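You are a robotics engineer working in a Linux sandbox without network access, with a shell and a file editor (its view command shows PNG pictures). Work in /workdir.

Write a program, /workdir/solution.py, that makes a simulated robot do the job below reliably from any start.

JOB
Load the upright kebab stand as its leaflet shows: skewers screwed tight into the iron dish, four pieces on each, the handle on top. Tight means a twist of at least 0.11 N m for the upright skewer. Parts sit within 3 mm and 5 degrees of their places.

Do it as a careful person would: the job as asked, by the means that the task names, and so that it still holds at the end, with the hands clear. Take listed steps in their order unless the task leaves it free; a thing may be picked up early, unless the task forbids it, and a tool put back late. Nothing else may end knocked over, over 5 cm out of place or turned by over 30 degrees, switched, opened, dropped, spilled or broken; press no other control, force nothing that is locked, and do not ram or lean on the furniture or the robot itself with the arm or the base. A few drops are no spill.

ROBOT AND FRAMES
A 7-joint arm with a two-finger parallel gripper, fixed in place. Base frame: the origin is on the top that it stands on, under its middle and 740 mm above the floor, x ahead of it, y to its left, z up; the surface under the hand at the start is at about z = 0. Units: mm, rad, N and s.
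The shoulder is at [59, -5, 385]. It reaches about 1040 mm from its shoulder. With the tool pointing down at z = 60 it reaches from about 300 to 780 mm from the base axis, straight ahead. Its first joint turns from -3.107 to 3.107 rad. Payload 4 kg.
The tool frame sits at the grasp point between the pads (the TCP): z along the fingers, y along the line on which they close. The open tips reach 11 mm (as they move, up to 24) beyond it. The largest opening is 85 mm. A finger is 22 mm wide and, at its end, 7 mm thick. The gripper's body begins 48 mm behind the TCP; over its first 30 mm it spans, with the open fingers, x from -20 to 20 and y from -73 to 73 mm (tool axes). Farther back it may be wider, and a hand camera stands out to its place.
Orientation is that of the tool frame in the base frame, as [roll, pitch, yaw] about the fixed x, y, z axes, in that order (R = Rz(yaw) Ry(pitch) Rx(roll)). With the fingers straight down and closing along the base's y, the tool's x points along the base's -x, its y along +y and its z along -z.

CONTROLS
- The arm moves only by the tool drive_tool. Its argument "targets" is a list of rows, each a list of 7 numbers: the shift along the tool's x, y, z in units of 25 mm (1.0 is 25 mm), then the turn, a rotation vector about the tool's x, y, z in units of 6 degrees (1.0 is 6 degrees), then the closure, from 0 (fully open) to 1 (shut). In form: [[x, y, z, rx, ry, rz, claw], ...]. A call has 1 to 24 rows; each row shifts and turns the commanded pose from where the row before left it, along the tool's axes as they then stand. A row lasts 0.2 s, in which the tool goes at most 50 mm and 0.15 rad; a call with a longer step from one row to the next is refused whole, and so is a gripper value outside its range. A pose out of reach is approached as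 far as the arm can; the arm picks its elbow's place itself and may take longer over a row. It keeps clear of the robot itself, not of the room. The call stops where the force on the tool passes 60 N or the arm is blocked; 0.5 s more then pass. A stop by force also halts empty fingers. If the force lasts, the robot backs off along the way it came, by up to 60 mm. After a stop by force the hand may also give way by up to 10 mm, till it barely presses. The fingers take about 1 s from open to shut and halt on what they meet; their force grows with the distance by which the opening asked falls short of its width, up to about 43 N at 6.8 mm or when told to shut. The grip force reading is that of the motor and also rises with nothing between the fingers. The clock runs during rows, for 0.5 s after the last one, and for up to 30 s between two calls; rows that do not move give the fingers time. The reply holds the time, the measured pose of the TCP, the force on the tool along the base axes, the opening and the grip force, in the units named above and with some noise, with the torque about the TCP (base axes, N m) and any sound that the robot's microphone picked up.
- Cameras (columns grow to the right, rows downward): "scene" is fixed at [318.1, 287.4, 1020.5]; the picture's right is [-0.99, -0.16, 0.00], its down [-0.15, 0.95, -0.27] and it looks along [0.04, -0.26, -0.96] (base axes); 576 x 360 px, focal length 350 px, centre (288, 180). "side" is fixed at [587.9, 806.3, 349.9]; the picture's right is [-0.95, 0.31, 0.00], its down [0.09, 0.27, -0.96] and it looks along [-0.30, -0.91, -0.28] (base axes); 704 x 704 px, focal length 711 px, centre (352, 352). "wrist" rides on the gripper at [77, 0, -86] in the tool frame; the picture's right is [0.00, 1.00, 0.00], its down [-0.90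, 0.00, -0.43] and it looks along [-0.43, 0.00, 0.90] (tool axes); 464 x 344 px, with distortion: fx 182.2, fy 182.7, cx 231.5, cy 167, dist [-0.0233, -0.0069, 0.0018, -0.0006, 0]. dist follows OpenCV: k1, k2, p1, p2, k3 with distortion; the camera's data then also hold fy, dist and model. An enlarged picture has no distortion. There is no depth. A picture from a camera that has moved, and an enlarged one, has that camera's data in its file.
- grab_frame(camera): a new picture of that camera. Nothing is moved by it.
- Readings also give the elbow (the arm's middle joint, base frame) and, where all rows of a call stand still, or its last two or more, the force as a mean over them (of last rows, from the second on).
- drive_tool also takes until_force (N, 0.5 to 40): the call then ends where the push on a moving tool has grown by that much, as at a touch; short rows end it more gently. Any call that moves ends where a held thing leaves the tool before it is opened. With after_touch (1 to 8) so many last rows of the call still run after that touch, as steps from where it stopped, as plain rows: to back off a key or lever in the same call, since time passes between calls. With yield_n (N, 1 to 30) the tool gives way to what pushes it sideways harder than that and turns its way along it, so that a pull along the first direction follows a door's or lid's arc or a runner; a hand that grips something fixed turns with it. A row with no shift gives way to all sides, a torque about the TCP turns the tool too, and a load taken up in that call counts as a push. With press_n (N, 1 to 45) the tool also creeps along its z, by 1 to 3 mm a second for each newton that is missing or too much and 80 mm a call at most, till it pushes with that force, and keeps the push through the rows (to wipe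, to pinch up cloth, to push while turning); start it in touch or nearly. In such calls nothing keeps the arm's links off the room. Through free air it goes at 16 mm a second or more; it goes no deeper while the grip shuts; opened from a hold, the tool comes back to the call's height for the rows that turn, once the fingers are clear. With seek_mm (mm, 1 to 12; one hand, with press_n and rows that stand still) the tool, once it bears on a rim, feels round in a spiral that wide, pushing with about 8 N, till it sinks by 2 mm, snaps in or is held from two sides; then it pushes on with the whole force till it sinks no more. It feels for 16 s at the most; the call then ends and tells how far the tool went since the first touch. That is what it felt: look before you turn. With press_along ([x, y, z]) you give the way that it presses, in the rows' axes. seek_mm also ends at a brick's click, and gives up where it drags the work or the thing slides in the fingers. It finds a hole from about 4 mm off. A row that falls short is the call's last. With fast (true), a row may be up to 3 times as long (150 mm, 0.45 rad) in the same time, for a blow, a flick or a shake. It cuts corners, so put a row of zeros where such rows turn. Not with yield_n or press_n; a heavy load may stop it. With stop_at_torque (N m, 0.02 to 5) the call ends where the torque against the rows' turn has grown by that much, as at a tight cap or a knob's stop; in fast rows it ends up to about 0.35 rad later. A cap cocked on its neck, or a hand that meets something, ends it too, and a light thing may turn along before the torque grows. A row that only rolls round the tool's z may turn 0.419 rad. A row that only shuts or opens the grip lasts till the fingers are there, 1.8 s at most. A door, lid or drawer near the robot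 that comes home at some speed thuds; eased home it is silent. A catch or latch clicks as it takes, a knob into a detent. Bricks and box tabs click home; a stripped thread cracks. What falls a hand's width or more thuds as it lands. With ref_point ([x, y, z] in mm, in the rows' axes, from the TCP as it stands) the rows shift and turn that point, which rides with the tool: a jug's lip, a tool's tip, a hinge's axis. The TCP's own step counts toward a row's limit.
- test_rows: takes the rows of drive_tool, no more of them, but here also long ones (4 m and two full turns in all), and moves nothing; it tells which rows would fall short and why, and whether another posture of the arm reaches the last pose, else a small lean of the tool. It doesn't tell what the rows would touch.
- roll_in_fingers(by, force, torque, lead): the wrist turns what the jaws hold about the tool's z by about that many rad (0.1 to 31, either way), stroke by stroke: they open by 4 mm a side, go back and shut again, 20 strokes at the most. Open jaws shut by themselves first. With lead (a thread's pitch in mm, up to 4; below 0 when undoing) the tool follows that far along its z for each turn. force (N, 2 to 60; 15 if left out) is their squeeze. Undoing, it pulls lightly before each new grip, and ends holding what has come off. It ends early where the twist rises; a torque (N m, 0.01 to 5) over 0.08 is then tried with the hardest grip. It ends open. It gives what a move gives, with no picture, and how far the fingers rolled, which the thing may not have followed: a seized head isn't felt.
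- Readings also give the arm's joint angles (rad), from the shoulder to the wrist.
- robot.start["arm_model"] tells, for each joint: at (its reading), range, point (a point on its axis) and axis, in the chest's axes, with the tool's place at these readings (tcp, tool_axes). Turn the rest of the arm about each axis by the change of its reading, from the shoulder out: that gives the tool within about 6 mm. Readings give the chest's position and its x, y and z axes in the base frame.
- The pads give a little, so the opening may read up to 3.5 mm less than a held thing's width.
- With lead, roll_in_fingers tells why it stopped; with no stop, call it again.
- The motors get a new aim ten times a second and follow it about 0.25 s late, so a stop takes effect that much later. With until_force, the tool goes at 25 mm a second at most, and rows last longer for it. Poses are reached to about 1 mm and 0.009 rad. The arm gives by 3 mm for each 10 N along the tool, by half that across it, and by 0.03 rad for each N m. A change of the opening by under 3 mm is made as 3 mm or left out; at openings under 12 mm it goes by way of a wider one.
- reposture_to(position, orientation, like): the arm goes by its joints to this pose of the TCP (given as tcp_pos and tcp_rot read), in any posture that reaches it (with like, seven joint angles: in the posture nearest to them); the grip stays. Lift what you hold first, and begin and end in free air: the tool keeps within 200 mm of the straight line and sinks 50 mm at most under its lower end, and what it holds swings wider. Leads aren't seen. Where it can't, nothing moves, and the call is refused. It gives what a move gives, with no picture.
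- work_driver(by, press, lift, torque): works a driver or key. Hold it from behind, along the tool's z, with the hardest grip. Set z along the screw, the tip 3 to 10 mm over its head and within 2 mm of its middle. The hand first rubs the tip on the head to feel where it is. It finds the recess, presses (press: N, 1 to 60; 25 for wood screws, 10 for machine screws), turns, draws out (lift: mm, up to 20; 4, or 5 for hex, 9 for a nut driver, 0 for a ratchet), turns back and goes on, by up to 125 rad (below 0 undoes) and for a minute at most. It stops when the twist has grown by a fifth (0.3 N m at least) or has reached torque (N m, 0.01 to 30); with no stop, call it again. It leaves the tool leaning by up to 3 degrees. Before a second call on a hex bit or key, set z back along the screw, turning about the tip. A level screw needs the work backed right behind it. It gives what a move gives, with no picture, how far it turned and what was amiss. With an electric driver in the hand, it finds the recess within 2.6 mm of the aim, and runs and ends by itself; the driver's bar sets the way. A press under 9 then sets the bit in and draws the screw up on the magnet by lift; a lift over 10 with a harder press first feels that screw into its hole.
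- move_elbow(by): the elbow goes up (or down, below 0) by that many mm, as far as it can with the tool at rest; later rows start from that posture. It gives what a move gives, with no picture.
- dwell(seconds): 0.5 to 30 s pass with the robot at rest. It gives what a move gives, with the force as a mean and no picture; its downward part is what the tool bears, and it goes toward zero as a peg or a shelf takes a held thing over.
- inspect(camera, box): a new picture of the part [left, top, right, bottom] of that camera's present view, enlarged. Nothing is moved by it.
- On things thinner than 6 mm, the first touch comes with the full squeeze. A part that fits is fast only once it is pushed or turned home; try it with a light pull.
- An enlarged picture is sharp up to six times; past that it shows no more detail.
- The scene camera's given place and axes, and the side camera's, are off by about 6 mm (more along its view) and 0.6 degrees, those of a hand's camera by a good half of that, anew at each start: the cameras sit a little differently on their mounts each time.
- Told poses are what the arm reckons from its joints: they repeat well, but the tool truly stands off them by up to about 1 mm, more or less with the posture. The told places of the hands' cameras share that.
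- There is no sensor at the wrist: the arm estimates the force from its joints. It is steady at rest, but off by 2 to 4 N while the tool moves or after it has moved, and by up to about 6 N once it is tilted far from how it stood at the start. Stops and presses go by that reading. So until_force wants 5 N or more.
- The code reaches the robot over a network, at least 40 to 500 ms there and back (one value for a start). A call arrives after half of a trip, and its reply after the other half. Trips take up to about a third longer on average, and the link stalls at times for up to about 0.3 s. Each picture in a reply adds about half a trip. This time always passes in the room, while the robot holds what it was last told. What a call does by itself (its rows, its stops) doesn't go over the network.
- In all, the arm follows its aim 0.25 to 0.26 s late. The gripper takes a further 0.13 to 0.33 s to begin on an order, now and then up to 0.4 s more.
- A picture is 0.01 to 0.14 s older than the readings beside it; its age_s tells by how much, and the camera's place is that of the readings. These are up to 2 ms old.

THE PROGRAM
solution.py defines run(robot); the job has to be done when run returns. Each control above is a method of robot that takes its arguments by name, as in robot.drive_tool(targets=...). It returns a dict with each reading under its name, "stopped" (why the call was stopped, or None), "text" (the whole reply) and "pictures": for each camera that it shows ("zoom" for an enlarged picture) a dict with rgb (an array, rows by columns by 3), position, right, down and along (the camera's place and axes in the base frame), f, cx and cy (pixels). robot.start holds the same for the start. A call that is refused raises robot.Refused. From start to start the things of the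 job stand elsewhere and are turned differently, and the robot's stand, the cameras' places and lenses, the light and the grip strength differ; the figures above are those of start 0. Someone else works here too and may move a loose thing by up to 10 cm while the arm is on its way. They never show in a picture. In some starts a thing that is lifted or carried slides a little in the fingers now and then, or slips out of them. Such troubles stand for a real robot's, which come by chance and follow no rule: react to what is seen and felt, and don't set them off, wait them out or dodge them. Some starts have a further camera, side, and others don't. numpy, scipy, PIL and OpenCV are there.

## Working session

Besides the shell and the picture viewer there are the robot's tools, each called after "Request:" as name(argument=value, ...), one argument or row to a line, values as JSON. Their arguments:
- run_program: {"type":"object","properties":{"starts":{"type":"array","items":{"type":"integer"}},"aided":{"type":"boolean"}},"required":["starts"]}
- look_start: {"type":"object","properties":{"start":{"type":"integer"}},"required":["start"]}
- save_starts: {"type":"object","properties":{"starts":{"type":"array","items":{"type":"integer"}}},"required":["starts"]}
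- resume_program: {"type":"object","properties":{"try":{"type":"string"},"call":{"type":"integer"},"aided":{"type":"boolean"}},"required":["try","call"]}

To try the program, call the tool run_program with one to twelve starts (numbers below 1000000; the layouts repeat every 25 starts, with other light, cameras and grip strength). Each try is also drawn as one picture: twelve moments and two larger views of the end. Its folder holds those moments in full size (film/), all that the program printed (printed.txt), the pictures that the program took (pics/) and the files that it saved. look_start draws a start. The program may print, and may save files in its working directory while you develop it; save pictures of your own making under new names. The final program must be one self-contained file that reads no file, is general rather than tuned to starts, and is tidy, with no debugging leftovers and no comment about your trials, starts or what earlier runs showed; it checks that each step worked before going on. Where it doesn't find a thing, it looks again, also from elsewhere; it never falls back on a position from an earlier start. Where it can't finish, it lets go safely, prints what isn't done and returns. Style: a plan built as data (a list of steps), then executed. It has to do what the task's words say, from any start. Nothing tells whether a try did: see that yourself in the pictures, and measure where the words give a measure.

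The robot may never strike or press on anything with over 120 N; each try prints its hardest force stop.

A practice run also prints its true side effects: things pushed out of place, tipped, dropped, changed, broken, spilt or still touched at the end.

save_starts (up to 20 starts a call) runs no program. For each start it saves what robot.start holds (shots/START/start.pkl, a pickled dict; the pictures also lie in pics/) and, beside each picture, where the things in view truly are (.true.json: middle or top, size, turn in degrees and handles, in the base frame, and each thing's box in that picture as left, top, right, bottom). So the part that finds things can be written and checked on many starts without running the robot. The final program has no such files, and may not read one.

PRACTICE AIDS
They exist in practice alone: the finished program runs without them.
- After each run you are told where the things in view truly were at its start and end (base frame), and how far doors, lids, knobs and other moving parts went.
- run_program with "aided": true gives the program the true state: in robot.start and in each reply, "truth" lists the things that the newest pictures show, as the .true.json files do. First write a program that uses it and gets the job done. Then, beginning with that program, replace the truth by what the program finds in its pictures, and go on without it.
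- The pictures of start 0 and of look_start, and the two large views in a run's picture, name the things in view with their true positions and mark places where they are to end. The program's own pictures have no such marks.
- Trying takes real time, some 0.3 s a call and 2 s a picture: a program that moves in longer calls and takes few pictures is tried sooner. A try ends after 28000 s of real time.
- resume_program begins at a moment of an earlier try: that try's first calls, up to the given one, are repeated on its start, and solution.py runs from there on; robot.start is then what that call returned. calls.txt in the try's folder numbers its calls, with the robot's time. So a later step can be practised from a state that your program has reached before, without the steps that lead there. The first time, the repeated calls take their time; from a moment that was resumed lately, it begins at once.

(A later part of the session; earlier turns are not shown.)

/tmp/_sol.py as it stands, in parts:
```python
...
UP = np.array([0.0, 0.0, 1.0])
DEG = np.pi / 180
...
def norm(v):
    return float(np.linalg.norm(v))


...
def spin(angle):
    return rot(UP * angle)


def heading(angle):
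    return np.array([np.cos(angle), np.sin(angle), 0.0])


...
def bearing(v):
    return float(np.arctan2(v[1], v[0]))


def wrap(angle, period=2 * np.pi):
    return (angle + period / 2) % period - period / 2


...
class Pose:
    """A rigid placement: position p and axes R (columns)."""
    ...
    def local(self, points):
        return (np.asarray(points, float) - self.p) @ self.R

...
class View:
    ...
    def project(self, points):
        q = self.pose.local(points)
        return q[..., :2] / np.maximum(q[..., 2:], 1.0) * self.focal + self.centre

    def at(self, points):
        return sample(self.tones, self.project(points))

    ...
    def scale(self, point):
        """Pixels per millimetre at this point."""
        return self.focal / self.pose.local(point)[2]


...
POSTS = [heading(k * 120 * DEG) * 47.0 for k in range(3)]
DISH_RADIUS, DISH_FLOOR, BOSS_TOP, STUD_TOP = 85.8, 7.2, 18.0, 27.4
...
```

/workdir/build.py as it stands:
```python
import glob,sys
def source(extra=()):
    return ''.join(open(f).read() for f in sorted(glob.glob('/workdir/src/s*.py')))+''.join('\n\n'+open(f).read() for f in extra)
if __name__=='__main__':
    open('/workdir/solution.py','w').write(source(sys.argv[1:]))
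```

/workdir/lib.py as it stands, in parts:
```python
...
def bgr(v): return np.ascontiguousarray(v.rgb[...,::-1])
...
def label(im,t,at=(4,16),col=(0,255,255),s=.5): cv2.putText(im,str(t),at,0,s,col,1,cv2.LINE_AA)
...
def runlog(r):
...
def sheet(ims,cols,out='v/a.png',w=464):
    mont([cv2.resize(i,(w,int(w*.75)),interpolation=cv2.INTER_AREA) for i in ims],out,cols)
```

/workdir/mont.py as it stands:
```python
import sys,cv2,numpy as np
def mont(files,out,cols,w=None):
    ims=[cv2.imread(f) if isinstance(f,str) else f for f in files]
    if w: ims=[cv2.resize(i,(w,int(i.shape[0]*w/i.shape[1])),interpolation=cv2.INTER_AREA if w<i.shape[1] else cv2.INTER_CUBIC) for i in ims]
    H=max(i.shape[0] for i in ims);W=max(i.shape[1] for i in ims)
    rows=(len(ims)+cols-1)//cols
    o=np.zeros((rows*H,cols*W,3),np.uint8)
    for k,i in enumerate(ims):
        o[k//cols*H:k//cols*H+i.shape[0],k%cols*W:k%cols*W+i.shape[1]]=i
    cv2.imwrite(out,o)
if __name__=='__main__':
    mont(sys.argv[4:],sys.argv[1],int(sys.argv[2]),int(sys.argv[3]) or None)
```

Request:
run_program(
  starts=[506,521,500,501,502,504,508,510],
  aided=true,
)

```text
start 506: the program ran to its end; ended at 2378 s after 1347 calls; force stops 0; side effects: none; picture: runs/026_start506/film.png
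truly, at the start (base frame, mm): iron drip dish middle [362.0, -543.0, 14.0], turned 179.0 degrees; orange tikka cube middle [244.0, -194.0, 26.0], turned 158.0 degrees; orange tikka cube middle [236.0, -487.0, 14.0], turned 157.0 degrees; orange tikka cube middle [141.0, -235.0, 17.0], turned 53.0 degrees; onion chunk middle [437.0, -136.0, 9.0], turned 142.0 degrees; onion chunk middle [138.0, -440.0, 9.0], turned -178.0 degrees; onion chunk middle [108.0, -359.0, 9.0], turned 129.0 degrees; green tikka cube middle [451.0, -263.0, 14.0], turned 131.0 degrees; green tikka cube middle [275.0, -304.0, 26.0], turned 172.0 degrees; green tikka cube middle [115.0, -298.0, 14.0], turned -47.0 degrees; paneer cube middle [443.0, -202.0, 14.0], turned 81.0 degrees; paneer cube middle [453.0, -421.0, 10.0], turned -147.0 degrees; paneer cube middle [336.0, -402.0, 10.0], turned 42.0 degrees; three-armed handle middle [117.0, -794.0, 16.0], turned -43.0 degrees; upright skewer middle [238.0, -689.0, 80.0], turned -89.0 degrees; upright skewer middle [308.0, -687.0, 80.0], turned -89.0 degrees
truly, at the end (base frame, mm): iron drip dish middle [360.0, -538.0, 14.0], turned 162.0 degrees; orange tikka cube middle [406.0, -528.0, 48.0], turned 102.0 degrees; orange tikka cube middle [362.0, -548.0, 21.0], turned 13.0 degrees; orange tikka cube middle [346.0, -583.0, 48.0], turned -108.0 degrees; onion chunk middle [437.0, -136.0, 9.0], turned 142.0 degrees; onion chunk middle [138.0, -440.0, 9.0], turned -178.0 degrees; onion chunk middle [108.0, -359.0, 9.0], turned 129.0 degrees; green tikka cube middle [451.0, -263.0, 14.0], turned 131.0 degrees; green tikka cube middle [275.0, -304.0, 26.0], turned 172.0 degrees; green tikka cube middle [115.0, -298.0, 14.0], turned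 -47.0 degrees; paneer cube middle [443.0, -202.0, 14.0], turned 81.0 degrees; paneer cube middle [453.0, -421.0, 10.0], turned -147.0 degrees; paneer cube middle [336.0, -402.0, 10.0], turned 42.0 degrees; three-armed handle middle [117.0, -794.0, 16.0], turned -43.0 degrees; upright skewer middle [346.0, -583.0, 84.0], turned -176.0 degrees; upright skewer middle [406.0, -528.0, 84.0], turned -76.0 degrees
tighten skewer 1: the skewer is not tight yet
tighten skewer 1: the skewer is not tight yet
thread the orange piece on skewer 1: x
thread the orange piece on skewer 2: x
thread the orange piece on skewer 3: no way to grip the orange piece
thread the orange piece on skewer 3: no way to grip the orange piece
thread the orange piece on skewer 3: no way to grip the orange piece
thread the orange piece on skewer 3: no way to grip the orange piece
thread the orange piece on skewer 3: no way to grip the orange piece
thread the orange piece on skewer 3: no way to grip the orange piece
Not done: thread the orange piece on skewer 3; square the orange piece on skewer 3; thread the onion piece on skewer 1; thread the onion piece on skewer 2; thread the onion piece on skewer 3; thread the green piece on skewer 1; square the green piece on skewer 1; thread the green piece on skewer 2; square the green piece on skewer 2; thread the green piece on skewer 3; square the green piece on skewer 3; thread the paneer piece on skewer 1; square the paneer piece on skewer 1; thread the paneer piece on skewer 2; square the paneer piece on skewer 2; thread the paneer piece on skewer 3; square the paneer piece on skewer 3; put the handle on; take the hand away
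real 1907 cpu 216

start 521: the program ran to its end; ended at 2676 s after 1413 calls; force stops 0; side effects: none; picture: runs/026_start521/film.png
truly, at the start (base frame, mm): iron drip dish middle [571.0, -190.0, 14.0], turned 134.0 degrees; orange tikka cube middle [477.0, 69.0, 26.0], turned -112.0 degrees; orange tikka cube middle [301.0, -153.0, 14.0], turned 179.0 degrees; orange tikka cube middle [598.0, -4.0, 14.0], turned -124.0 degrees; onion chunk middle [354.0, 43.0, 21.0], turned -101.0 degrees; onion chunk middle [535.0, 152.0, 9.0], turned -159.0 degrees; onion chunk middle [382.0, -139.0, 21.0], turned -30.0 degrees; green tikka cube middle [491.0, -49.0, 26.0], turned -32.0 degrees; green tikka cube middle [648.0, -71.0, 14.0], turned 13.0 degrees; green tikka cube middle [361.0, 123.0, 26.0], turned 2.0 degrees; paneer cube middle [394.0, -74.0, 22.0], turned -53.0 degrees; paneer cube middle [264.0, 53.0, 13.0], turned -170.0 degrees; paneer cube middle [411.0, -216.0, 10.0], turned -144.0 degrees; three-armed handle middle [874.0, -334.0, 16.0], turned -169.0 degrees; upright skewer middle [616.0, -370.0, 80.0], turned -54.0 degrees; upright skewer middle [672.0, -328.0, 80.0], turned -54.0 degrees
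truly, at the end (base frame, mm): iron drip dish middle [571.0, -187.0, 14.0], turned 129.0 degrees; orange tikka cube middle [615.0, -205.0, 48.0], turned 157.0 degrees; orange tikka cube middle [564.0, -142.0, 48.0], turned -82.0 degrees; orange tikka cube middle [534.0, -217.0, 48.0], turned 38.0 degrees; onion chunk middle [615.0, -205.0, 71.0], turned -114.0 degrees; onion chunk middle [535.0, -217.0, 71.0], turned 59.0 degrees; onion chunk middle [564.0, -142.0, 71.0], turned 55.0 degrees; green tikka cube middle [563.0, -140.0, 94.0], turned -82.0 degrees; green tikka cube middle [534.0, -217.0, 94.0], turned -142.0 degrees; green tikka cube middle [614.0, -204.0, 94.0], turned -20.0 degrees; paneer cube middle [614.0, -205.0, 117.0], turned -112.0 degrees; paneer cube middle [574.0, -192.0, 22.0], turned 47.0 degrees; paneer cube middle [534.0, -217.0, 117.0], turned 128.0 degrees; three-armed handle middle [874.0, -334.0, 16.0], turned -169.0 degrees; upright skewer middle [615.0, -204.0, 84.0], turned -71.0 degrees; upright skewer middle [534.0, -217.0, 84.0], turned -132.0 degrees
thread the orange piece on skewer 2: x
thread the orange piece on skewer 3: no clear way for the hand
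thread the orange piece on skewer 3: x
thread the green piece on skewer 1: x
thread the green piece on skewer 3: x
thread the paneer piece on skewer 2: x
thread the paneer piece on skewer 3: no way to grip the paneer piece
thread the paneer piece on skewer 3: no way to grip the paneer piece
thread the paneer piece on skewer 3: no way to grip the paneer piece
thread the paneer piece on skewer 3: no way to grip the paneer piece
thread the paneer piece on skewer 3: no way to grip the paneer piece
thread the paneer piece on skewer 3: no way to grip the paneer piece
Not done: thread the paneer piece on skewer 3; square the paneer piece on skewer 3; put the handle on; take the hand away
real 2145 cpu 230

start 500: the program ran to its end; ended at 2965 s after 2097 calls; force stops 0; side effects: none; picture: runs/026_start500/film.png
truly, at the start (base frame, mm): iron drip dish middle [342.0, -119.0, 14.0], turned -46.0 degrees; orange tikka cube middle [520.0, 161.0, 26.0], turned -168.0 degrees; orange tikka cube middle [490.0, 43.0, 26.0], turned -87.0 degrees; orange tikka cube middle [384.0, 185.0, 18.0], turned -115.0 degrees; onion chunk middle [462.0, 290.0, 9.0], turned -140.0 degrees; onion chunk middle [370.0, 53.0, 9.0], turned 140.0 degrees; onion chunk middle [570.0, -52.0, 15.0], turned -29.0 degrees; green tikka cube middle [618.0, 172.0, 16.0], turned 133.0 degrees; green tikka cube middle [653.0, 135.0, 14.0], turned -146.0 degrees; green tikka cube middle [314.0, 91.0, 14.0], turned -62.0 degrees; paneer cube middle [518.0, 262.0, 13.0], turned 170.0 degrees; paneer cube middle [654.0, -26.0, 10.0], turned -23.0 degrees; paneer cube middle [410.0, -18.0, 10.0], turned 52.0 degrees; three-armed handle middle [109.0, -331.0, 16.0], turned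 135.0 degrees; upright skewer middle [140.0, -145.0, 80.0], turned -155.0 degrees; upright skewer middle [170.0, -208.0, 80.0], turned -155.0 degrees
truly, at the end (base frame, mm): iron drip dish middle [339.0, -119.0, 14.0], turned -54.0 degrees; orange tikka cube middle [520.0, 161.0, 26.0], turned -168.0 degrees; orange tikka cube middle [490.0, 43.0, 26.0], turned -87.0 degrees; orange tikka cube middle [384.0, 185.0, 18.0], turned -115.0 degrees; onion chunk middle [462.0, 290.0, 9.0], turned -140.0 degrees; onion chunk middle [370.0, 53.0, 9.0], turned 140.0 degrees; onion chunk middle [570.0, -52.0, 15.0], turned -29.0 degrees; green tikka cube middle [618.0, 172.0, 16.0], turned 133.0 degrees; green tikka cube middle [653.0, 135.0, 14.0], turned -146.0 degrees; green tikka cube middle [314.0, 91.0, 14.0], turned -62.0 degrees; paneer cube middle [518.0, 262.0, 13.0], turned 170.0 degrees; paneer cube middle [654.0, -26.0, 10.0], turned -23.0 degrees; paneer cube middle [410.0, -18.0, 10.0], turned 52.0 degrees; three-armed handle middle [109.0, -331.0, 16.0], turned 135.0 degrees; upright skewer middle [411.0, -208.0, 38.0], turned -163.0 degrees; upright skewer middle [377.0, -92.0, 84.0], turned -121.0 degrees
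stand skewer 3 on its stud: x
stand skewer 3 on its stud: no skewer is in sight
stand skewer 3 on its stud: no skewer is in sight
stand skewer 3 on its stud: no skewer is in sight
stand skewer 3 on its stud: no skewer is in sight
stand skewer 3 on its stud: no skewer is in sight
Not done: stand skewer 3 on its stud; run skewer 3 down its thread; tighten skewer 3; thread the orange piece on skewer 1; square the orange piece on skewer 1; thread the orange piece on skewer 2; square the orange piece on skewer 2; thread the orange piece on skewer 3; square the orange piece on skewer 3; thread the onion piece on skewer 1; thread the onion piece on skewer 2; thread the onion piece on skewer 3; thread the green piece on skewer 1; square the green piece on skewer 1; thread the green piece on skewer 2; square the green piece on skewer 2; thread the green piece on skewer 3; square the green piece on skewer 3; thread the paneer piece on skewer 1; square the paneer piece on skewer 1; thread the paneer piece on skewer 2; square the paneer piece on skewer 2; thread the paneer piece on skewer 3; square the paneer piece on skewer 3; put the handle on; take the hand away
real 2065 cpu 241

start 501: the program ran to its end; ended at 2258 s after 1280 calls; force stops 0; side effects: none; picture: runs/026_start501/film.png
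truly, at the start (base frame, mm): iron drip dish middle [620.0, -105.0, 14.0], turned 153.0 degrees; orange tikka cube middle [530.0, 113.0, 14.0], turned 124.0 degrees; orange tikka cube middle [405.0, 210.0, 14.0], turned -144.0 degrees; orange tikka cube middle [453.0, -140.0, 14.0], turned 22.0 degrees; onion chunk middle [506.0, -218.0, 9.0], turned -4.0 degrees; onion chunk middle [352.0, -215.0, 9.0], turned -54.0 degrees; onion chunk middle [480.0, 186.0, 9.0], turned -84.0 degrees; green tikka cube middle [444.0, 55.0, 26.0], turned -107.0 degrees; green tikka cube middle [262.0, 47.0, 14.0], turned 44.0 degrees; green tikka cube middle [331.0, 136.0, 16.0], turned 45.0 degrees; paneer cube middle [433.0, -195.0, 10.0], turned 38.0 degrees; paneer cube middle [554.0, 32.0, 22.0], turned 158.0 degrees; paneer cube middle [283.0, -140.0, 10.0], turned -20.0 degrees; three-armed handle middle [859.0, -325.0, 16.0], turned -93.0 degrees; upright skewer middle [603.0, -438.0, 80.0], turned -23.0 degrees; upright skewer middle [631.0, -374.0, 80.0], turned -23.0 degrees
truly, at the end (base frame, mm): iron drip dish middle [615.0, -103.0, 14.0], turned 140.0 degrees; orange tikka cube middle [662.0, -111.0, 48.0], turned 80.0 degrees; orange tikka cube middle [585.0, -139.0, 48.0], turned 140.0 degrees; orange tikka cube middle [599.0, -59.0, 48.0], turned -158.0 degrees; onion chunk middle [585.0, -138.0, 71.0], turned -68.0 degrees; onion chunk middle [662.0, -111.0, 71.0], turned -58.0 degrees; onion chunk middle [599.0, -58.0, 71.0], turned -148.0 degrees; green tikka cube middle [661.0, -111.0, 94.0], turned 170.0 degrees; green tikka cube middle [585.0, -138.0, 94.0], turned -41.0 degrees; green tikka cube middle [599.0, -59.0, 94.0], turned 20.0 degrees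; paneer cube middle [599.0, -59.0, 117.0], turned 110.0 degrees; paneer cube middle [661.0, -111.0, 117.0], turned 80.0 degrees; paneer cube middle [585.0, -138.0, 117.0], turned -130.0 degrees; three-armed handle middle [626.0, -105.0, 148.0], turned -100.0 degrees; upright skewer middle [599.0, -58.0, 84.0], turned 86.0 degrees; upright skewer middle [585.0, -139.0, 84.0], turned -93.0 degrees
thread the orange piece on skewer 2: x
thread the orange piece on skewer 2: the orange piece has shifted in the fingers
thread the orange piece on skewer 2: x
thread the orange piece on skewer 2: no way to grip the orange piece
thread the onion piece on skewer 1: x
thread the onion piece on skewer 2: x
thread the green piece on skewer 3: no clear way for the hand
The kebab stand is loaded.
real 1849 cpu 79

start 502: the program ran to its end; ended at 3924 s after 3223 calls; force stops 0; side effects: none; picture: runs/026_start502/film.png
truly, at the start (base frame, mm): iron drip dish middle [501.0, -100.0, 14.0], turned 133.0 degrees; orange tikka cube middle [160.0, 37.0, 14.0], turned -109.0 degrees; orange tikka cube middle [317.0, 28.0, 26.0], turned -26.0 degrees; orange tikka cube middle [395.0, 184.0, 26.0], turned -155.0 degrees; onion chunk middle [350.0, -153.0, 9.0], turned -51.0 degrees; onion chunk middle [280.0, 97.0, 21.0], turned -176.0 degrees; onion chunk middle [410.0, -18.0, 15.0], turned -166.0 degrees; green tikka cube middle [223.0, 167.0, 14.0], turned 129.0 degrees; green tikka cube middle [468.0, 157.0, 17.0], turned 24.0 degrees; green tikka cube middle [389.0, 86.0, 26.0], turned -173.0 degrees; paneer cube middle [296.0, 235.0, 10.0], turned 78.0 degrees; paneer cube middle [250.0, -98.0, 10.0], turned -109.0 degrees; paneer cube middle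 [614.0, -19.0, 10.0], turned -90.0 degrees; three-armed handle middle [809.0, -195.0, 16.0], turned -63.0 degrees; upright skewer middle [522.0, -315.0, 80.0], turned -54.0 degrees; upright skewer middle [578.0, -274.0, 80.0], turned -54.0 degrees
truly, at the end (base frame, mm): iron drip dish middle [502.0, -96.0, 14.0], turned 128.0 degrees; orange tikka cube middle [160.0, 37.0, 14.0], turned -109.0 degrees; orange tikka cube middle [317.0, 28.0, 26.0], turned -26.0 degrees; orange tikka cube middle [395.0, 184.0, 26.0], turned -155.0 degrees; onion chunk middle [350.0, -153.0, 9.0], turned -51.0 degrees; onion chunk middle [280.0, 97.0, 21.0], turned -176.0 degrees; onion chunk middle [410.0, -18.0, 15.0], turned -166.0 degrees; green tikka cube middle [223.0, 167.0, 14.0], turned 129.0 degrees; green tikka cube middle [468.0, 157.0, 17.0], turned 24.0 degrees; green tikka cube middle [389.0, 86.0, 26.0], turned -173.0 degrees; paneer cube middle [296.0, 235.0, 10.0], turned 78.0 degrees; paneer cube middle [250.0, -98.0, 10.0], turned -109.0 degrees; paneer cube middle [614.0, -19.0, 10.0], turned -90.0 degrees; three-armed handle middle [809.0, -195.0, 16.0], turned -63.0 degrees; upright skewer middle [555.0, -271.0, 19.0], turned -6.0 degrees; upright skewer middle [545.0, -114.0, 84.0], turned -74.0 degrees
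stand skewer 1 on its stud: x
stand skewer 1 on its stud: no skewer is in sight
stand skewer 3 on its stud: no skewer is in sight
stand skewer 3 on its stud: no skewer is in sight
stand skewer 3 on its stud: no skewer is in sight
stand skewer 3 on its stud: no skewer is in sight
stand skewer 3 on its stud: no skewer is in sight
stand skewer 3 on its stud: no skewer is in sight
Not done: stand skewer 3 on its stud; run skewer 3 down its thread; tighten skewer 3; thread the orange piece on skewer 1; square the orange piece on skewer 1; thread the orange piece on skewer 2; square the orange piece on skewer 2; thread the orange piece on skewer 3; square the orange piece on skewer 3; thread the onion piece on skewer 1; thread the onion piece on skewer 2; thread the onion piece on skewer 3; thread the green piece on skewer 1; square the green piece on skewer 1; thread the green piece on skewer 2; square the green piece on skewer 2; thread the green piece on skewer 3; square the green piece on skewer 3; thread the paneer piece on skewer 1; square the paneer piece on skewer 1; thread the paneer piece on skewer 2; square the paneer piece on skewer 2; thread the paneer piece on skewer 3; square the paneer piece on skewer 3; put the handle on; take the hand away
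real 2817 cpu 322

start 504: the program ran to its end; ended at 1501 s after 895 calls; force stops 0; side effects: none; picture: runs/026_start504/film.png
truly, at the start (base frame, mm): iron drip dish middle [278.0, -273.0, 14.0], turned -178.0 degrees; orange tikka cube middle [611.0, -116.0, 14.0], turned -30.0 degrees; orange tikka cube middle [468.0, -167.0, 26.0], turned 176.0 degrees; orange tikka cube middle [326.0, -139.0, 14.0], turned 75.0 degrees; onion chunk middle [654.0, -201.0, 9.0], turned -17.0 degrees; onion chunk middle [511.0, -284.0, 21.0], turned 60.0 degrees; onion chunk middle [538.0, -468.0, 9.0], turned 105.0 degrees; green tikka cube middle [665.0, -318.0, 16.0], turned -96.0 degrees; green tikka cube middle [421.0, -96.0, 14.0], turned 91.0 degrees; green tikka cube middle [532.0, -404.0, 26.0], turned -66.0 degrees; paneer cube middle [550.0, -107.0, 10.0], turned -147.0 degrees; paneer cube middle [391.0, -438.0, 10.0], turned 119.0 degrees; paneer cube middle [530.0, -164.0, 22.0], turned 127.0 degrees; three-armed handle middle [-33.0, -395.0, 16.0], turned -84.0 degrees; upright skewer middle [102.0, -194.0, 80.0], turned 167.0 degrees; upright skewer middle [87.0, -262.0, 80.0], turned 167.0 degrees
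truly, at the end (base frame, mm): iron drip dish middle [274.0, -271.0, 14.0], turned 175.0 degrees; orange tikka cube middle [270.0, -318.0, 48.0], turned 175.0 degrees; orange tikka cube middle [235.0, -244.0, 48.0], turned -127.0 degrees; orange tikka cube middle [317.0, -250.0, 48.0], turned 25.0 degrees; onion chunk middle [318.0, -251.0, 71.0], turned 23.0 degrees; onion chunk middle [235.0, -243.0, 71.0], turned -64.0 degrees; onion chunk middle [271.0, -318.0, 71.0], turned 17.0 degrees; green tikka cube middle [318.0, -250.0, 94.0], turned -63.0 degrees; green tikka cube middle [270.0, -317.0, 94.0], turned 175.0 degrees; green tikka cube middle [235.0, -243.0, 94.0], turned 54.0 degrees; paneer cube middle [316.0, -250.0, 117.0], turned -155.0 degrees; paneer cube middle [236.0, -243.0, 117.0], turned -35.0 degrees; paneer cube middle [271.0, -318.0, 117.0], turned -5.0 degrees; three-armed handle middle [285.0, -265.0, 148.0], turned -65.0 degrees; upright skewer middle [270.0, -317.0, 84.0], turned 93.0 degrees; upright skewer middle [317.0, -251.0, 84.0], turned -168.0 degrees
thread the orange piece on skewer 1: x
thread the onion piece on skewer 2: x
thread the green piece on skewer 3: x
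thread the paneer piece on skewer 2: x
The kebab stand is loaded.
real 1235 cpu 53

start 508: the program ran to its end; ended at 657 s after 365 calls; force stops 1, the hardest at 74 N; side effects: none; picture: runs/026_start508/film.png
truly, at the start (base frame, mm): iron drip dish middle [415.0, 12.0, 14.0], turned -135.0 degrees; orange tikka cube middle [500.0, 131.0, 26.0], turned -154.0 degrees; orange tikka cube middle [565.0, 351.0, 14.0], turned 140.0 degrees; orange tikka cube middle [339.0, 204.0, 14.0], turned 131.0 degrees; onion chunk middle [725.0, 42.0, 9.0], turned -42.0 degrees; onion chunk middle [687.0, 132.0, 21.0], turned 18.0 degrees; onion chunk middle [392.0, 168.0, 9.0], turned -157.0 degrees; green tikka cube middle [432.0, 281.0, 14.0], turned -150.0 degrees; green tikka cube middle [601.0, 247.0, 26.0], turned -151.0 degrees; green tikka cube middle [651.0, 211.0, 26.0], turned -92.0 degrees; paneer cube middle [554.0, -11.0, 10.0], turned -44.0 degrees; paneer cube middle [481.0, 310.0, 10.0], turned -91.0 degrees; paneer cube middle [530.0, 217.0, 22.0], turned 154.0 degrees; three-armed handle middle [86.0, -186.0, 16.0], turned 131.0 degrees; upright skewer middle [257.0, -88.0, 80.0], turned -125.0 degrees; upright skewer middle [314.0, -128.0, 80.0], turned -125.0 degrees
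truly, at the end (base frame, mm): iron drip dish middle [408.0, 60.0, 14.0], turned -129.0 degrees; orange tikka cube middle [504.0, 135.0, 26.0], turned -154.0 degrees; orange tikka cube middle [571.0, 362.0, 14.0], turned 166.0 degrees; orange tikka cube middle [339.0, 204.0, 14.0], turned 131.0 degrees; onion chunk middle [725.0, 42.0, 9.0], turned -42.0 degrees; onion chunk middle [691.0, 135.0, 21.0], turned 17.0 degrees; onion chunk middle [392.0, 168.0, 9.0], turned -157.0 degrees; green tikka cube middle [432.0, 281.0, 14.0], turned -150.0 degrees; green tikka cube middle [607.0, 251.0, 26.0], turned -152.0 degrees; green tikka cube middle [656.0, 214.0, 26.0], turned -92.0 degrees; paneer cube middle [554.0, -11.0, 10.0], turned -44.0 degrees; paneer cube middle [481.0, 310.0, 10.0], turned -91.0 degrees; paneer cube middle [535.0, 221.0, 22.0], turned 153.0 degrees; three-armed handle middle [86.0, -186.0, 16.0], turned 131.0 degrees; upright skewer middle [581.0, 92.0, 78.0], turned -120.0 degrees; upright skewer middle [415.0, 106.0, 87.0], turned -54.0 degrees
stand skewer 2 on its stud: x
stand skewer 2 on its stud: the hand has struck something
stand skewer 2 on its stud: the stand is not where it was
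stand skewer 2 on its stud: the skewer has met something too soon
stand skewer 2 on its stud: the skewer has met something too soon
stand skewer 2 on its stud: the skewer has met something too soon
Not done: stand skewer 2 on its stud; run skewer 2 down its thread; tighten skewer 2; stand skewer 3 on its stud; run skewer 3 down its thread; tighten skewer 3; thread the orange piece on skewer 1; square the orange piece on skewer 1; thread the orange piece on skewer 2; square the orange piece on skewer 2; thread the orange piece on skewer 3; square the orange piece on skewer 3; thread the onion piece on skewer 1; thread the onion piece on skewer 2; thread the onion piece on skewer 3; thread the green piece on skewer 1; square the green piece on skewer 1; thread the green piece on skewer 2; square the green piece on skewer 2; thread the green piece on skewer 3; square the green piece on skewer 3; thread the paneer piece on skewer 1; square the paneer piece on skewer 1; thread the paneer piece on skewer 2; square the paneer piece on skewer 2; thread the paneer piece on skewer 3; square the paneer piece on skewer 3; put the handle on; take the hand away
real 506 cpu 34

start 510: the program ran to its end; ended at 1873 s after 1169 calls; force stops 0; side effects: none; picture: runs/026_start510/film.png
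truly, at the start (base frame, mm): iron drip dish middle [254.0, 173.0, 14.0], turned -81.0 degrees; orange tikka cube middle [410.0, 424.0, 26.0], turned -32.0 degrees; orange tikka cube middle [126.0, 315.0, 14.0], turned 0.0 degrees; orange tikka cube middle [250.0, 482.0, 26.0], turned -76.0 degrees; onion chunk middle [232.0, 348.0, 21.0], turned -161.0 degrees; onion chunk middle [317.0, 498.0, 21.0], turned 89.0 degrees; onion chunk middle [157.0, 553.0, 9.0], turned 19.0 degrees; green tikka cube middle [448.0, 376.0, 17.0], turned -160.0 degrees; green tikka cube middle [440.0, 245.0, 14.0], turned -73.0 degrees; green tikka cube middle [450.0, 574.0, 14.0], turned -50.0 degrees; paneer cube middle [481.0, 455.0, 10.0], turned 127.0 degrees; paneer cube middle [127.0, 393.0, 10.0], turned 57.0 degrees; paneer cube middle [291.0, 385.0, 22.0], turned 80.0 degrees; three-armed handle middle [234.0, -157.0, 16.0], turned -125.0 degrees; upright skewer middle [255.0, -8.0, 80.0], turned -87.0 degrees; upright skewer middle [325.0, -4.0, 80.0], turned -87.0 degrees
truly, at the end (base frame, mm): iron drip dish middle [260.0, 172.0, 14.0], turned -91.0 degrees; orange tikka cube middle [236.0, 131.0, 48.0], turned -33.0 degrees; orange tikka cube middle [209.0, 206.0, 23.0], turned 17.0 degrees; orange tikka cube middle [238.0, 213.0, 48.0], turned 118.0 degrees; onion chunk middle [232.0, 348.0, 21.0], turned -161.0 degrees; onion chunk middle [317.0, 498.0, 21.0], turned 89.0 degrees; onion chunk middle [157.0, 553.0, 9.0], turned 19.0 degrees; green tikka cube middle [448.0, 376.0, 17.0], turned -160.0 degrees; green tikka cube middle [440.0, 245.0, 14.0], turned -73.0 degrees; green tikka cube middle [450.0, 574.0, 14.0], turned -50.0 degrees; paneer cube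 middle [481.0, 455.0, 10.0], turned 127.0 degrees; paneer cube middle [127.0, 393.0, 10.0], turned 57.0 degrees; paneer cube middle [291.0, 385.0, 22.0], turned 80.0 degrees; three-armed handle middle [234.0, -157.0, 16.0], turned -125.0 degrees; upright skewer middle [307.0, 171.0, 84.0], turned -87.0 degrees; upright skewer middle [238.0, 213.0, 84.0], turned 32.0 degrees
thread the orange piece on skewer 1: x
thread the orange piece on skewer 1: x
thread the orange piece on skewer 3: no orange piece could be measured
thread the orange piece on skewer 3: no orange piece could be measured
thread the orange piece on skewer 3: no orange piece could be measured
thread the orange piece on skewer 3: no orange piece could be measured
thread the orange piece on skewer 3: no orange piece could be measured
thread the orange piece on skewer 3: no orange piece could be measured
Not done: thread the orange piece on skewer 3; square the orange piece on skewer 3; thread the onion piece on skewer 1; thread the onion piece on skewer 2; thread the onion piece on skewer 3; thread the green piece on skewer 1; square the green piece on skewer 1; thread the green piece on skewer 2; square the green piece on skewer 2; thread the green piece on skewer 3; square the green piece on skewer 3; thread the paneer piece on skewer 1; square the paneer piece on skewer 1; thread the paneer piece on skewer 2; square the paneer piece on skewer 2; thread the paneer piece on skewer 3; square the paneer piece on skewer 3; put the handle on; take the hand away
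real 1375 cpu 90
```

```bash
cd /workdir
grep -n "" runs/026_start506/log.txt | sed -n '1,135p' | grep -E "STEP|pinch|stroke|stud|stood|TROUBLE|held sk" | cut -d' ' -f2- | awk '/^pinch/{printf "%s/%s ",$5,$6;next}{print}' | cut -c1-260 | head -40; for s in 403 407; do grep -n -B2 -A1 "left the tool" runs/025_start$s/calls.txt | cut -c1-200 | head -12; done; head -c 500 runs/025_start403/calls.txt
```

```text
STEP find the dish, the leaflet, the rack and the slate 0.00
STEP calibrate the hand camera on the dish 23.40
STEP map the loose parts 54.10
STEP stand skewer 1 on its stud 75.50
held skewer 0.60 [-0.15  0.57  0.34] 0.27
stud [0. 0. 0.] 20.69 [-2.6  2.2  6.6]
stood 68.00
STEP run skewer 1 down its thread 115.10
stroke 304.00 0.00 [-1.68  0.33  1.42] [-2.1 -2.1 -1. ] [ 0.9  -0.87 -2.24]
stroke 304.00 0.00 [ 0.31 -0.1   1.11] [-2.4  0.1  1.7] [ 1.08 -1.04 -2.18]
stroke 304.00 0.00 [-1.31 -0.09  1.67] [-1.  -1.5  1.1] [ 1.04 -1.   -2.19]
stroke 304.00 0.00 [-1.35 -0.43  0.85] [-2.4  1.   2.3] [ 0.8  -0.78 -2.27]
stroke 152.00 0.00 [-0.82 -0.99  0.61] [-1.5  0.   1.8] [ 0.77 -0.74 -2.29]
STEP tighten skewer 1 204.00
0.09/-0.10 0.10/-0.08 0.02/-0.50 0.30/-0.61 0.03/-0.58 0.11/-0.58 0.17/-0.59 0.15/-0.83 -0.06/-0.80 0.14/-0.97 -0.01/-1.96 0.09/-2.06 0.06/-2.07 0.05/-2.09 -0.15/-2.27 -0.05/-2.15 0.26/-2.51 0.07/-2.63 0.20/-3.19 stroke 308.00 0.00 [-1.36  0.82  2.24] [-2.4 -0
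stroke 232.00 0.00 [-1.25 -0.35  1.15] [-2.   0.3  0.7] [ 0.73 -0.7  -2.35]
TROUBLE the skewer is not tight yet 
STEP tighten skewer 1 365.10
0.04/-0.07 -0.05/0.02 -0.11/-0.03 0.09/-0.34 0.31/-0.66 -0.03/-0.67 0.01/-0.68 0.14/-0.95 0.11/-0.91 -0.06/-0.80 0.12/-0.90 0.13/-1.42 0.21/-1.53 0.01/-1.98 -0.10/-1.99 0.01/-2.07 0.03/-2.17 0.27/-2.57 0.30/-2.65 stroke 308.00 0.00 [-0.41 -0.47  1.48] [-1.5  0
stroke 232.00 0.00 [-0.79 -1.76  1.94] [-3.3 -0.1  2. ] [ 0.93 -0.89 -2.28]
TROUBLE the skewer is not tight yet 
STEP tighten skewer 1 529.30
0.14/-0.10 0.08/-0.30 -0.10/-0.22 0.05/-0.13 0.06/-1.25 -0.02/-1.24 0.19/-1.35 -0.11/-1.61 -0.07/-1.58 -0.03/-1.56 0.20/-2.14 0.19/-2.21 
1 2.4 s drive_tool
2 4.3 s drive_tool
3 5.0 s grab_frame
4 5.9 s test_rows
5 10.5 s drive_tool
6 11.0 s inspect
7 11.8 s grab_frame
8 17.4 s test_rows
9 21.0 s drive_tool
10 21.7 s inspect
11 22.4 s grab_frame
12 23.3 s test_rows
13 28.4 s drive_tool
14 29.0 s inspect
15 29.8 s grab_frame
16 30.7 s test_rows
17 34.3 s drive_tool
18 34.9 s inspect
19 35.7 s inspect
20 36.5 s test_rows
21 40.4 s drive_tool
22 44.4 s drive_tool
23 45.0 s inspect
24 45.8 s test_rows
25 48.5 s drive_tool
26 49.0 s in
```

```bash
cd /workdir && grep -E "STEP|pinch|stroke|stud|stood|TROUBLE|held sk| choose skewer" runs/026_start506/log.txt | cut -d' ' -f2- | awk '/^pinch/{if(!p)printf "lean %s arc %s: ",$2,$3;p=1;printf "%s/%s ",$5,$6;next}/^stroke/{printf "s%d ",$2;next}{p=0;print}' | sed -n '9,26p' | cut -c1-420; sed -n '20,60p' runs/026_start506/log.txt | grep " stand " | cut -c1-60 | head -24 | tr '\n' ';'; ls -d runs/*start206* runs/*start6* 2>/dev/null; grep -E "pinch|stood|stud" runs/021_start206/log.txt | cut -d' ' -f2- | cut -c1-50| tr '\n' ';'
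```

```text
STEP run skewer 1 down its thread 115.10
s304 s304 s304 s304 s152 STEP tighten skewer 1 204.00
lean 37.00 arc 40.00: 0.09/-0.10 0.10/-0.08 0.02/-0.50 0.30/-0.61 0.03/-0.58 0.11/-0.58 0.17/-0.59 0.15/-0.83 -0.06/-0.80 0.14/-0.97 -0.01/-1.96 0.09/-2.06 0.06/-2.07 0.05/-2.09 -0.15/-2.27 -0.05/-2.15 0.26/-2.51 0.07/-2.63 0.20/-3.19 s308 s232 TROUBLE the skewer is not tight yet 
STEP tighten skewer 1 365.10
lean 37.00 arc 40.00: 0.04/-0.07 -0.05/0.02 -0.11/-0.03 0.09/-0.34 0.31/-0.66 -0.03/-0.67 0.01/-0.68 0.14/-0.95 0.11/-0.91 -0.06/-0.80 0.12/-0.90 0.13/-1.42 0.21/-1.53 0.01/-1.98 -0.10/-1.99 0.01/-2.07 0.03/-2.17 0.27/-2.57 0.30/-2.65 s308 s232 TROUBLE the skewer is not tight yet 
STEP tighten skewer 1 529.30
lean 37.00 arc 40.00: 0.14/-0.10 0.08/-0.30 -0.10/-0.22 0.05/-0.13 0.06/-1.25 -0.02/-1.24 0.19/-1.35 -0.11/-1.61 -0.07/-1.58 -0.03/-1.56 0.20/-2.14 0.19/-2.21 0.34/-2.54 STEP stand skewer 2 on its stud 626.30
choose skewer (6, -6, 25.0) 
held skewer 0.82 [ 0.24 -0.16 -0.11] 0.06
stud [0. 0. 0.] 22.08 [-1.4  1.5  1.9]
stood 152.00
STEP run skewer 2 down its thread 669.00
s308 s308 s308 s308 s52 STEP tighten skewer 2 765.30
lean 33.00 arc 32.00: -0.09/-0.09 0.11/-0.24 -0.31/-0.72 -0.03/-0.82 0.10/-0.71 0.18/-0.96 0.26/-0.71 0.12/-0.82 0.14/-0.79 0.10/-0.78 0.06/-0.99 0.19/-1.37 0.00/-4.46 STEP stand skewer 3 on its stud 866.40
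choose skewer (12, -12, 25.0) 
held skewer 0.68 [ 0.24 -0.06 -0.03] 0.06
stud [0. 0. 0.] 21.84 [-1.2 -0.3  2.4]
stood 64.00
21 stand 0.70 [-0.34 -0.04  0.09] 0.08;22 stand 0.67 [0.05 0.14 0.24] -0.10;24 stand 0.67 [-0.2   0.22 -0.11] 0.02;26 stand 0.66 [-0.18  0.3   0.01] -0.41;28 stand 0.68 [ 0.13 -0.03 -0.01] -0.11;30 stand 0.69 [ 0.12 -0.01  0.02] 0.03;32 stand 0.72 [ 0.05  0.01 -0.03] -0.01;34 stand 0.73 [-0.05  0.17  0.  ] -0.01;36 stand 0.67 [-0.15 -0.03  0.05] -0.23;38 stand 0.66 [ 0.06 -0.17  0.04] 0.03;40 stand 0.67 [0.25 0.23 0.03] -0.18;42 stand 0.69 [0.08 0.11 0.01] -0.99;44 stand 0.69 [ 0.18  0.56 -0.06] -0.10;46 stand 0.75 [-0.06 -0.15 -0.15] -0.00;48 stand 0.67 [ 0.21 -0.24  0.18] -0.03;50 stand 0.64 [-0.23  0.06 -0.01] -0.17;52 stand 0.67 [ 0.08 -0.21 -0.15] 0.12;54 stand 0.70 [0.18 0.42 0.16] -0.37;56 stand 0.71 [-0.12  0.37 -0.1 ] -0.11;58 stand 0.73 [0.13 0.   0.04] -0.56;runs/021_start206
runs/022_start206
STEP stand skewer 1 on its stud 64.70;stud [0. 0. 0.] 22.77 [-2.1  0.9  0.3];stood 68.00;pinch 37.00 40.00 1 0.11 -0.39 ;pinch 37.00 40.00 2 0.12 0.31 ;pinch 37.00 40.00 3 0.10 0.47 ;pinch 37.00 40.00 4 0.37 -7.14 ;STEP stand skewer 2 on its stud 236.60;stud [0. 0. 0.] 22.63 [-2.6 -0.3  0.5];stood 152.00;pinch 37.00 40.00 1 0.15 0.81 ;pinch 37.00 40.00 2 0.03 1.53 ;pinch 37.00 40.00 3 0.20 0.67 ;pinch 37.00 40.00 4 0.36 -0.22 ;STEP stand skewer 3 on its stud 413.20;stud [0. 0. 0.] 21.85 [-1.6  0.1 -1. ];stood 72.00;pinch 37.00 40.00 1 0.10 -0.83 ;pinch 37.00 40.00 2 0.16 -0.51 ;pinch 37.00 40.00 3 0.34 -0.88 ;pinch 37.00 40.00 4 0.47 -5.47 ;
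```

```bash
cd /workdir && cat > t27.py <<'E'
from lib import *
L=runlog('026_start506'); ims=[]
for i,e in enumerate(L['log']):
    if e['tag']=='stand' and L['log'][i+1]['tag']=='pinch' and L['log'][i+1]['values'][2] in (1,10) and len(ims)<8:
        v=e['views'][0]; p=v.hand([0,0,13.5]); c=v.project(p); r=int(36*v.scale(p))
        im=cv2.getRectSubPix(bgr(v),(2*r*4//3,2*r),tuple(c.tolist())); im=cv2.resize(im,(400,300),interpolation=cv2.INTER_CUBIC); label(im,f'{i} z={p[2]:.1f}'); ims.append(im)
sheet(ims,4,w=330)
E
python t27.py
```

```text
(no output)
```

View /workdir/v/a.png

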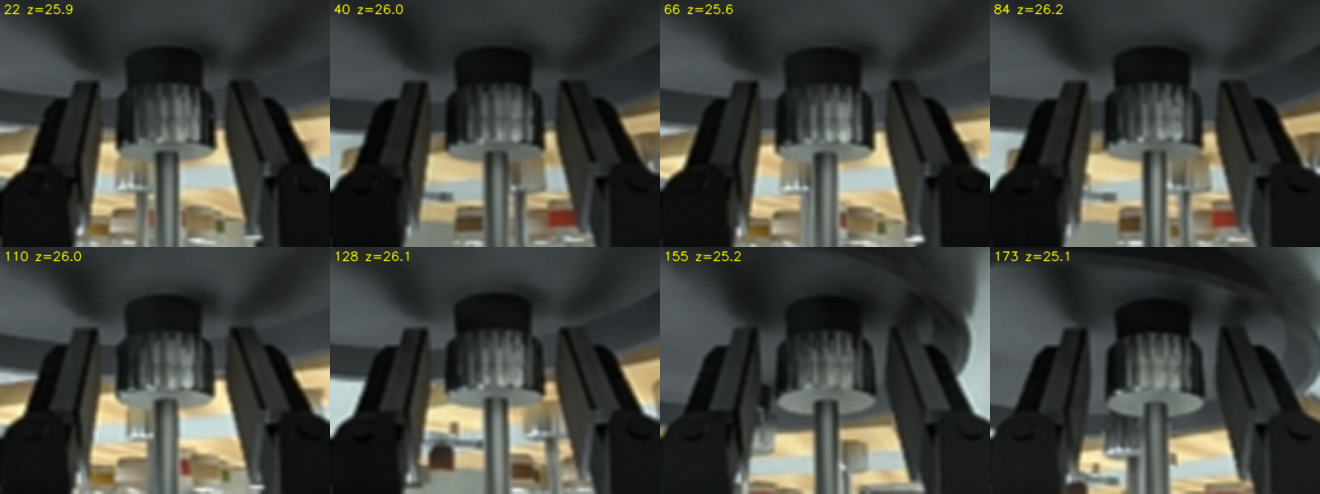

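```bash
cd /workdir && cat > t28.py <<'E'
from lib import *
def spectrum(view, foot, counts):
    toward = bearing(foot.local(view.pose.p))
    angles = toward + np.arange(-50, 50.1, 0.5) * DEG
    pts = np.array([heading(a) for a in angles])[:, None] * 13.5 + np.arange(3, 13.1, 1.0)[:, None] * UP
    light = np.nan_to_num(view.at(foot(pts))[..., 0]).mean(1)
    light = (light - ndimage.gaussian_filter1d(light, 16)) * np.hanning(len(light))
    return np.array([np.mean(light * np.exp(1j * n * angles)) for n in counts])
def series(r):
    L=runlog(r); log=L['log']; out=[]; cur=None; dish=None; model=None
    for i,e in enumerate(log):
        if e['tag']=='calibrate': dish=Pose(e['values'][1],spin(e['values'][2]*DEG))
        if e['tag']=='stand': dish=Pose(dish.p+e['values'][1],spin(dish.yaw+e['values'][2]*DEG))
        if e['tag']=='STEP': cur=None
        if e['tag']=='stand' and log[i+1]['tag']=='pinch':
            v=e['views'][0]; at=min(POSTS,key=lambda a:norm(dish(a)-v.hand.p)); foot=dish@Pose(at+UP*BOSS_TOP)
            if cur is None: cur=[]; out.append(cur)
            cur.append((v,foot,log[i+1]['values']))
    return out
if __name__=='__main__':
  S=series('026_start506'); N=np.arange(14,40)
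  print(dict(zip(N.tolist(),np.mean([np.abs(spectrum(v,f,N)) for s in S for v,f,_ in s],0).round(3).tolist())))
  for r in ('026_start506','025_start403','025_start423','025_start419','025_start405'):
    for s in series(r):
        z=np.array([spectrum(v,f,[24])[0] for v,f,_ in s])
        print(r[-3:],'amp %.3f'%np.abs(z).mean(),' '.join('%.1f(%.2f)'%(wrap(np.angle(b/a))/24/DEG,p[2][3]) for a,b,p in zip(z,z[1:],s[1:]))[:200])
E
python t28.py; grep -E "take skewer|EXTRA" runs/026_start506/log.txt | head -3
```

```text
{14: 0.005, 15: 0.006, 16: 0.008, 17: 0.011, 18: 0.014, 19: 0.016, 20: 0.016, 21: 0.015, 22: 0.013, 23: 0.012, 24: 0.013, 25: 0.013, 26: 0.013, 27: 0.012, 28: 0.01, 29: 0.008, 30: 0.005, 31: 0.003, 32: 0.002, 33: 0.002, 34: 0.001, 35: 0.001, 36: 0.001, 37: 0.001, 38: 0.001, 39: 0.001}
506 amp 0.013 -6.2(0.10) -4.9(0.02) -5.4(0.30) -1.2(0.03) 2.0(0.11) -0.8(0.17) -0.8(0.15) 0.9(-0.06) -1.2(0.14) 1.2(-0.01) -0.8(0.09) 0.0(0.06) 0.0(0.05) 0.8(-0.15) -0.5(-0.05) -0.5(0.26) 0.2(0.07) 0.9(0.20)
506 amp 0.013 0.3(-0.05) 0.0(-0.11) -1.3(0.09) -0.1(0.31) 1.2(-0.03) -1.0(0.01) 0.3(0.14) 1.0(0.11) 0.8(-0.06) -1.8(0.12) 1.5(0.13) 0.1(0.21) -0.3(0.01) -0.1(-0.10) 0.6(0.01) -0.6(0.03) 0.6(0.27) -0.9(0.30)
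506 amp 0.012 0.6(0.08) 1.5(-0.10) -1.9(0.05) -0.1(0.06) 0.9(-0.02) -1.0(0.19) 0.3(-0.11) -0.2(-0.07) 1.3(-0.03) 1.3(0.20) -0.2(0.19) -2.4(0.34)
506 amp 0.013 -6.9(0.11) -3.2(-0.31) -1.1(-0.03) -0.9(0.10) -5.0(0.18) -2.4(0.26) 0.7(0.12) -0.9(0.14) 1.8(0.10) -0.3(0.06) -1.1(0.19) -3.7(0.00)
506 amp 0.010 -6.6(0.01) -2.3(0.24) -3.5(0.20) -0.9(0.25)
403 amp 0.007 -1.4(0.15) -5.5(0.07) -6.7(0.13) -2.5(0.37) 0.0(0.37)
403 amp 0.006 -5.4(0.00) -5.8(0.08) -2.1(0.27) 0.4(0.10) -0.1(0.14) -3.5(0.39) 1.9(0.32)
403 amp 0.010 -6.5(0.31) -4.6(0.18)
423 amp 0.003 4.9(0.24) -6.0(0.17)
423 amp 0.005 0.1(0.18) -4.5(0.26)
423 amp 0.011 -5.4(0.21) -4.8(0.24)
419 amp 0.003 -6.0(0.31) -6.6(0.34)
419 amp 0.009 -3.2(0.13) -6.1(0.25)
419 amp 0.012 -7.4(0.04) -3.6(0.08) -3.4(0.25) -0.2(0.02) 1.1(0.01) -2.3(0.04) 1.2(0.36) -0.5(0.37)
405 amp 0.003 -1.8(0.23) 3.8(0.21)
405 amp 0.009 -6.6(0.09) -5.7(0.26) -0.7(0.39)
405 amp 0.013 -4.3(0.07) -1.2(0.20) -6.1(0.12) -2.9(0.25)
8 take skewer 6.80 19.70 [0.32 0.16 0.12]
139 take skewer 6.80 19.80 [ 0.7   0.19 -1.05]
184 take skewer 6.80 19.50 [0.32 0.55 0.14]
```

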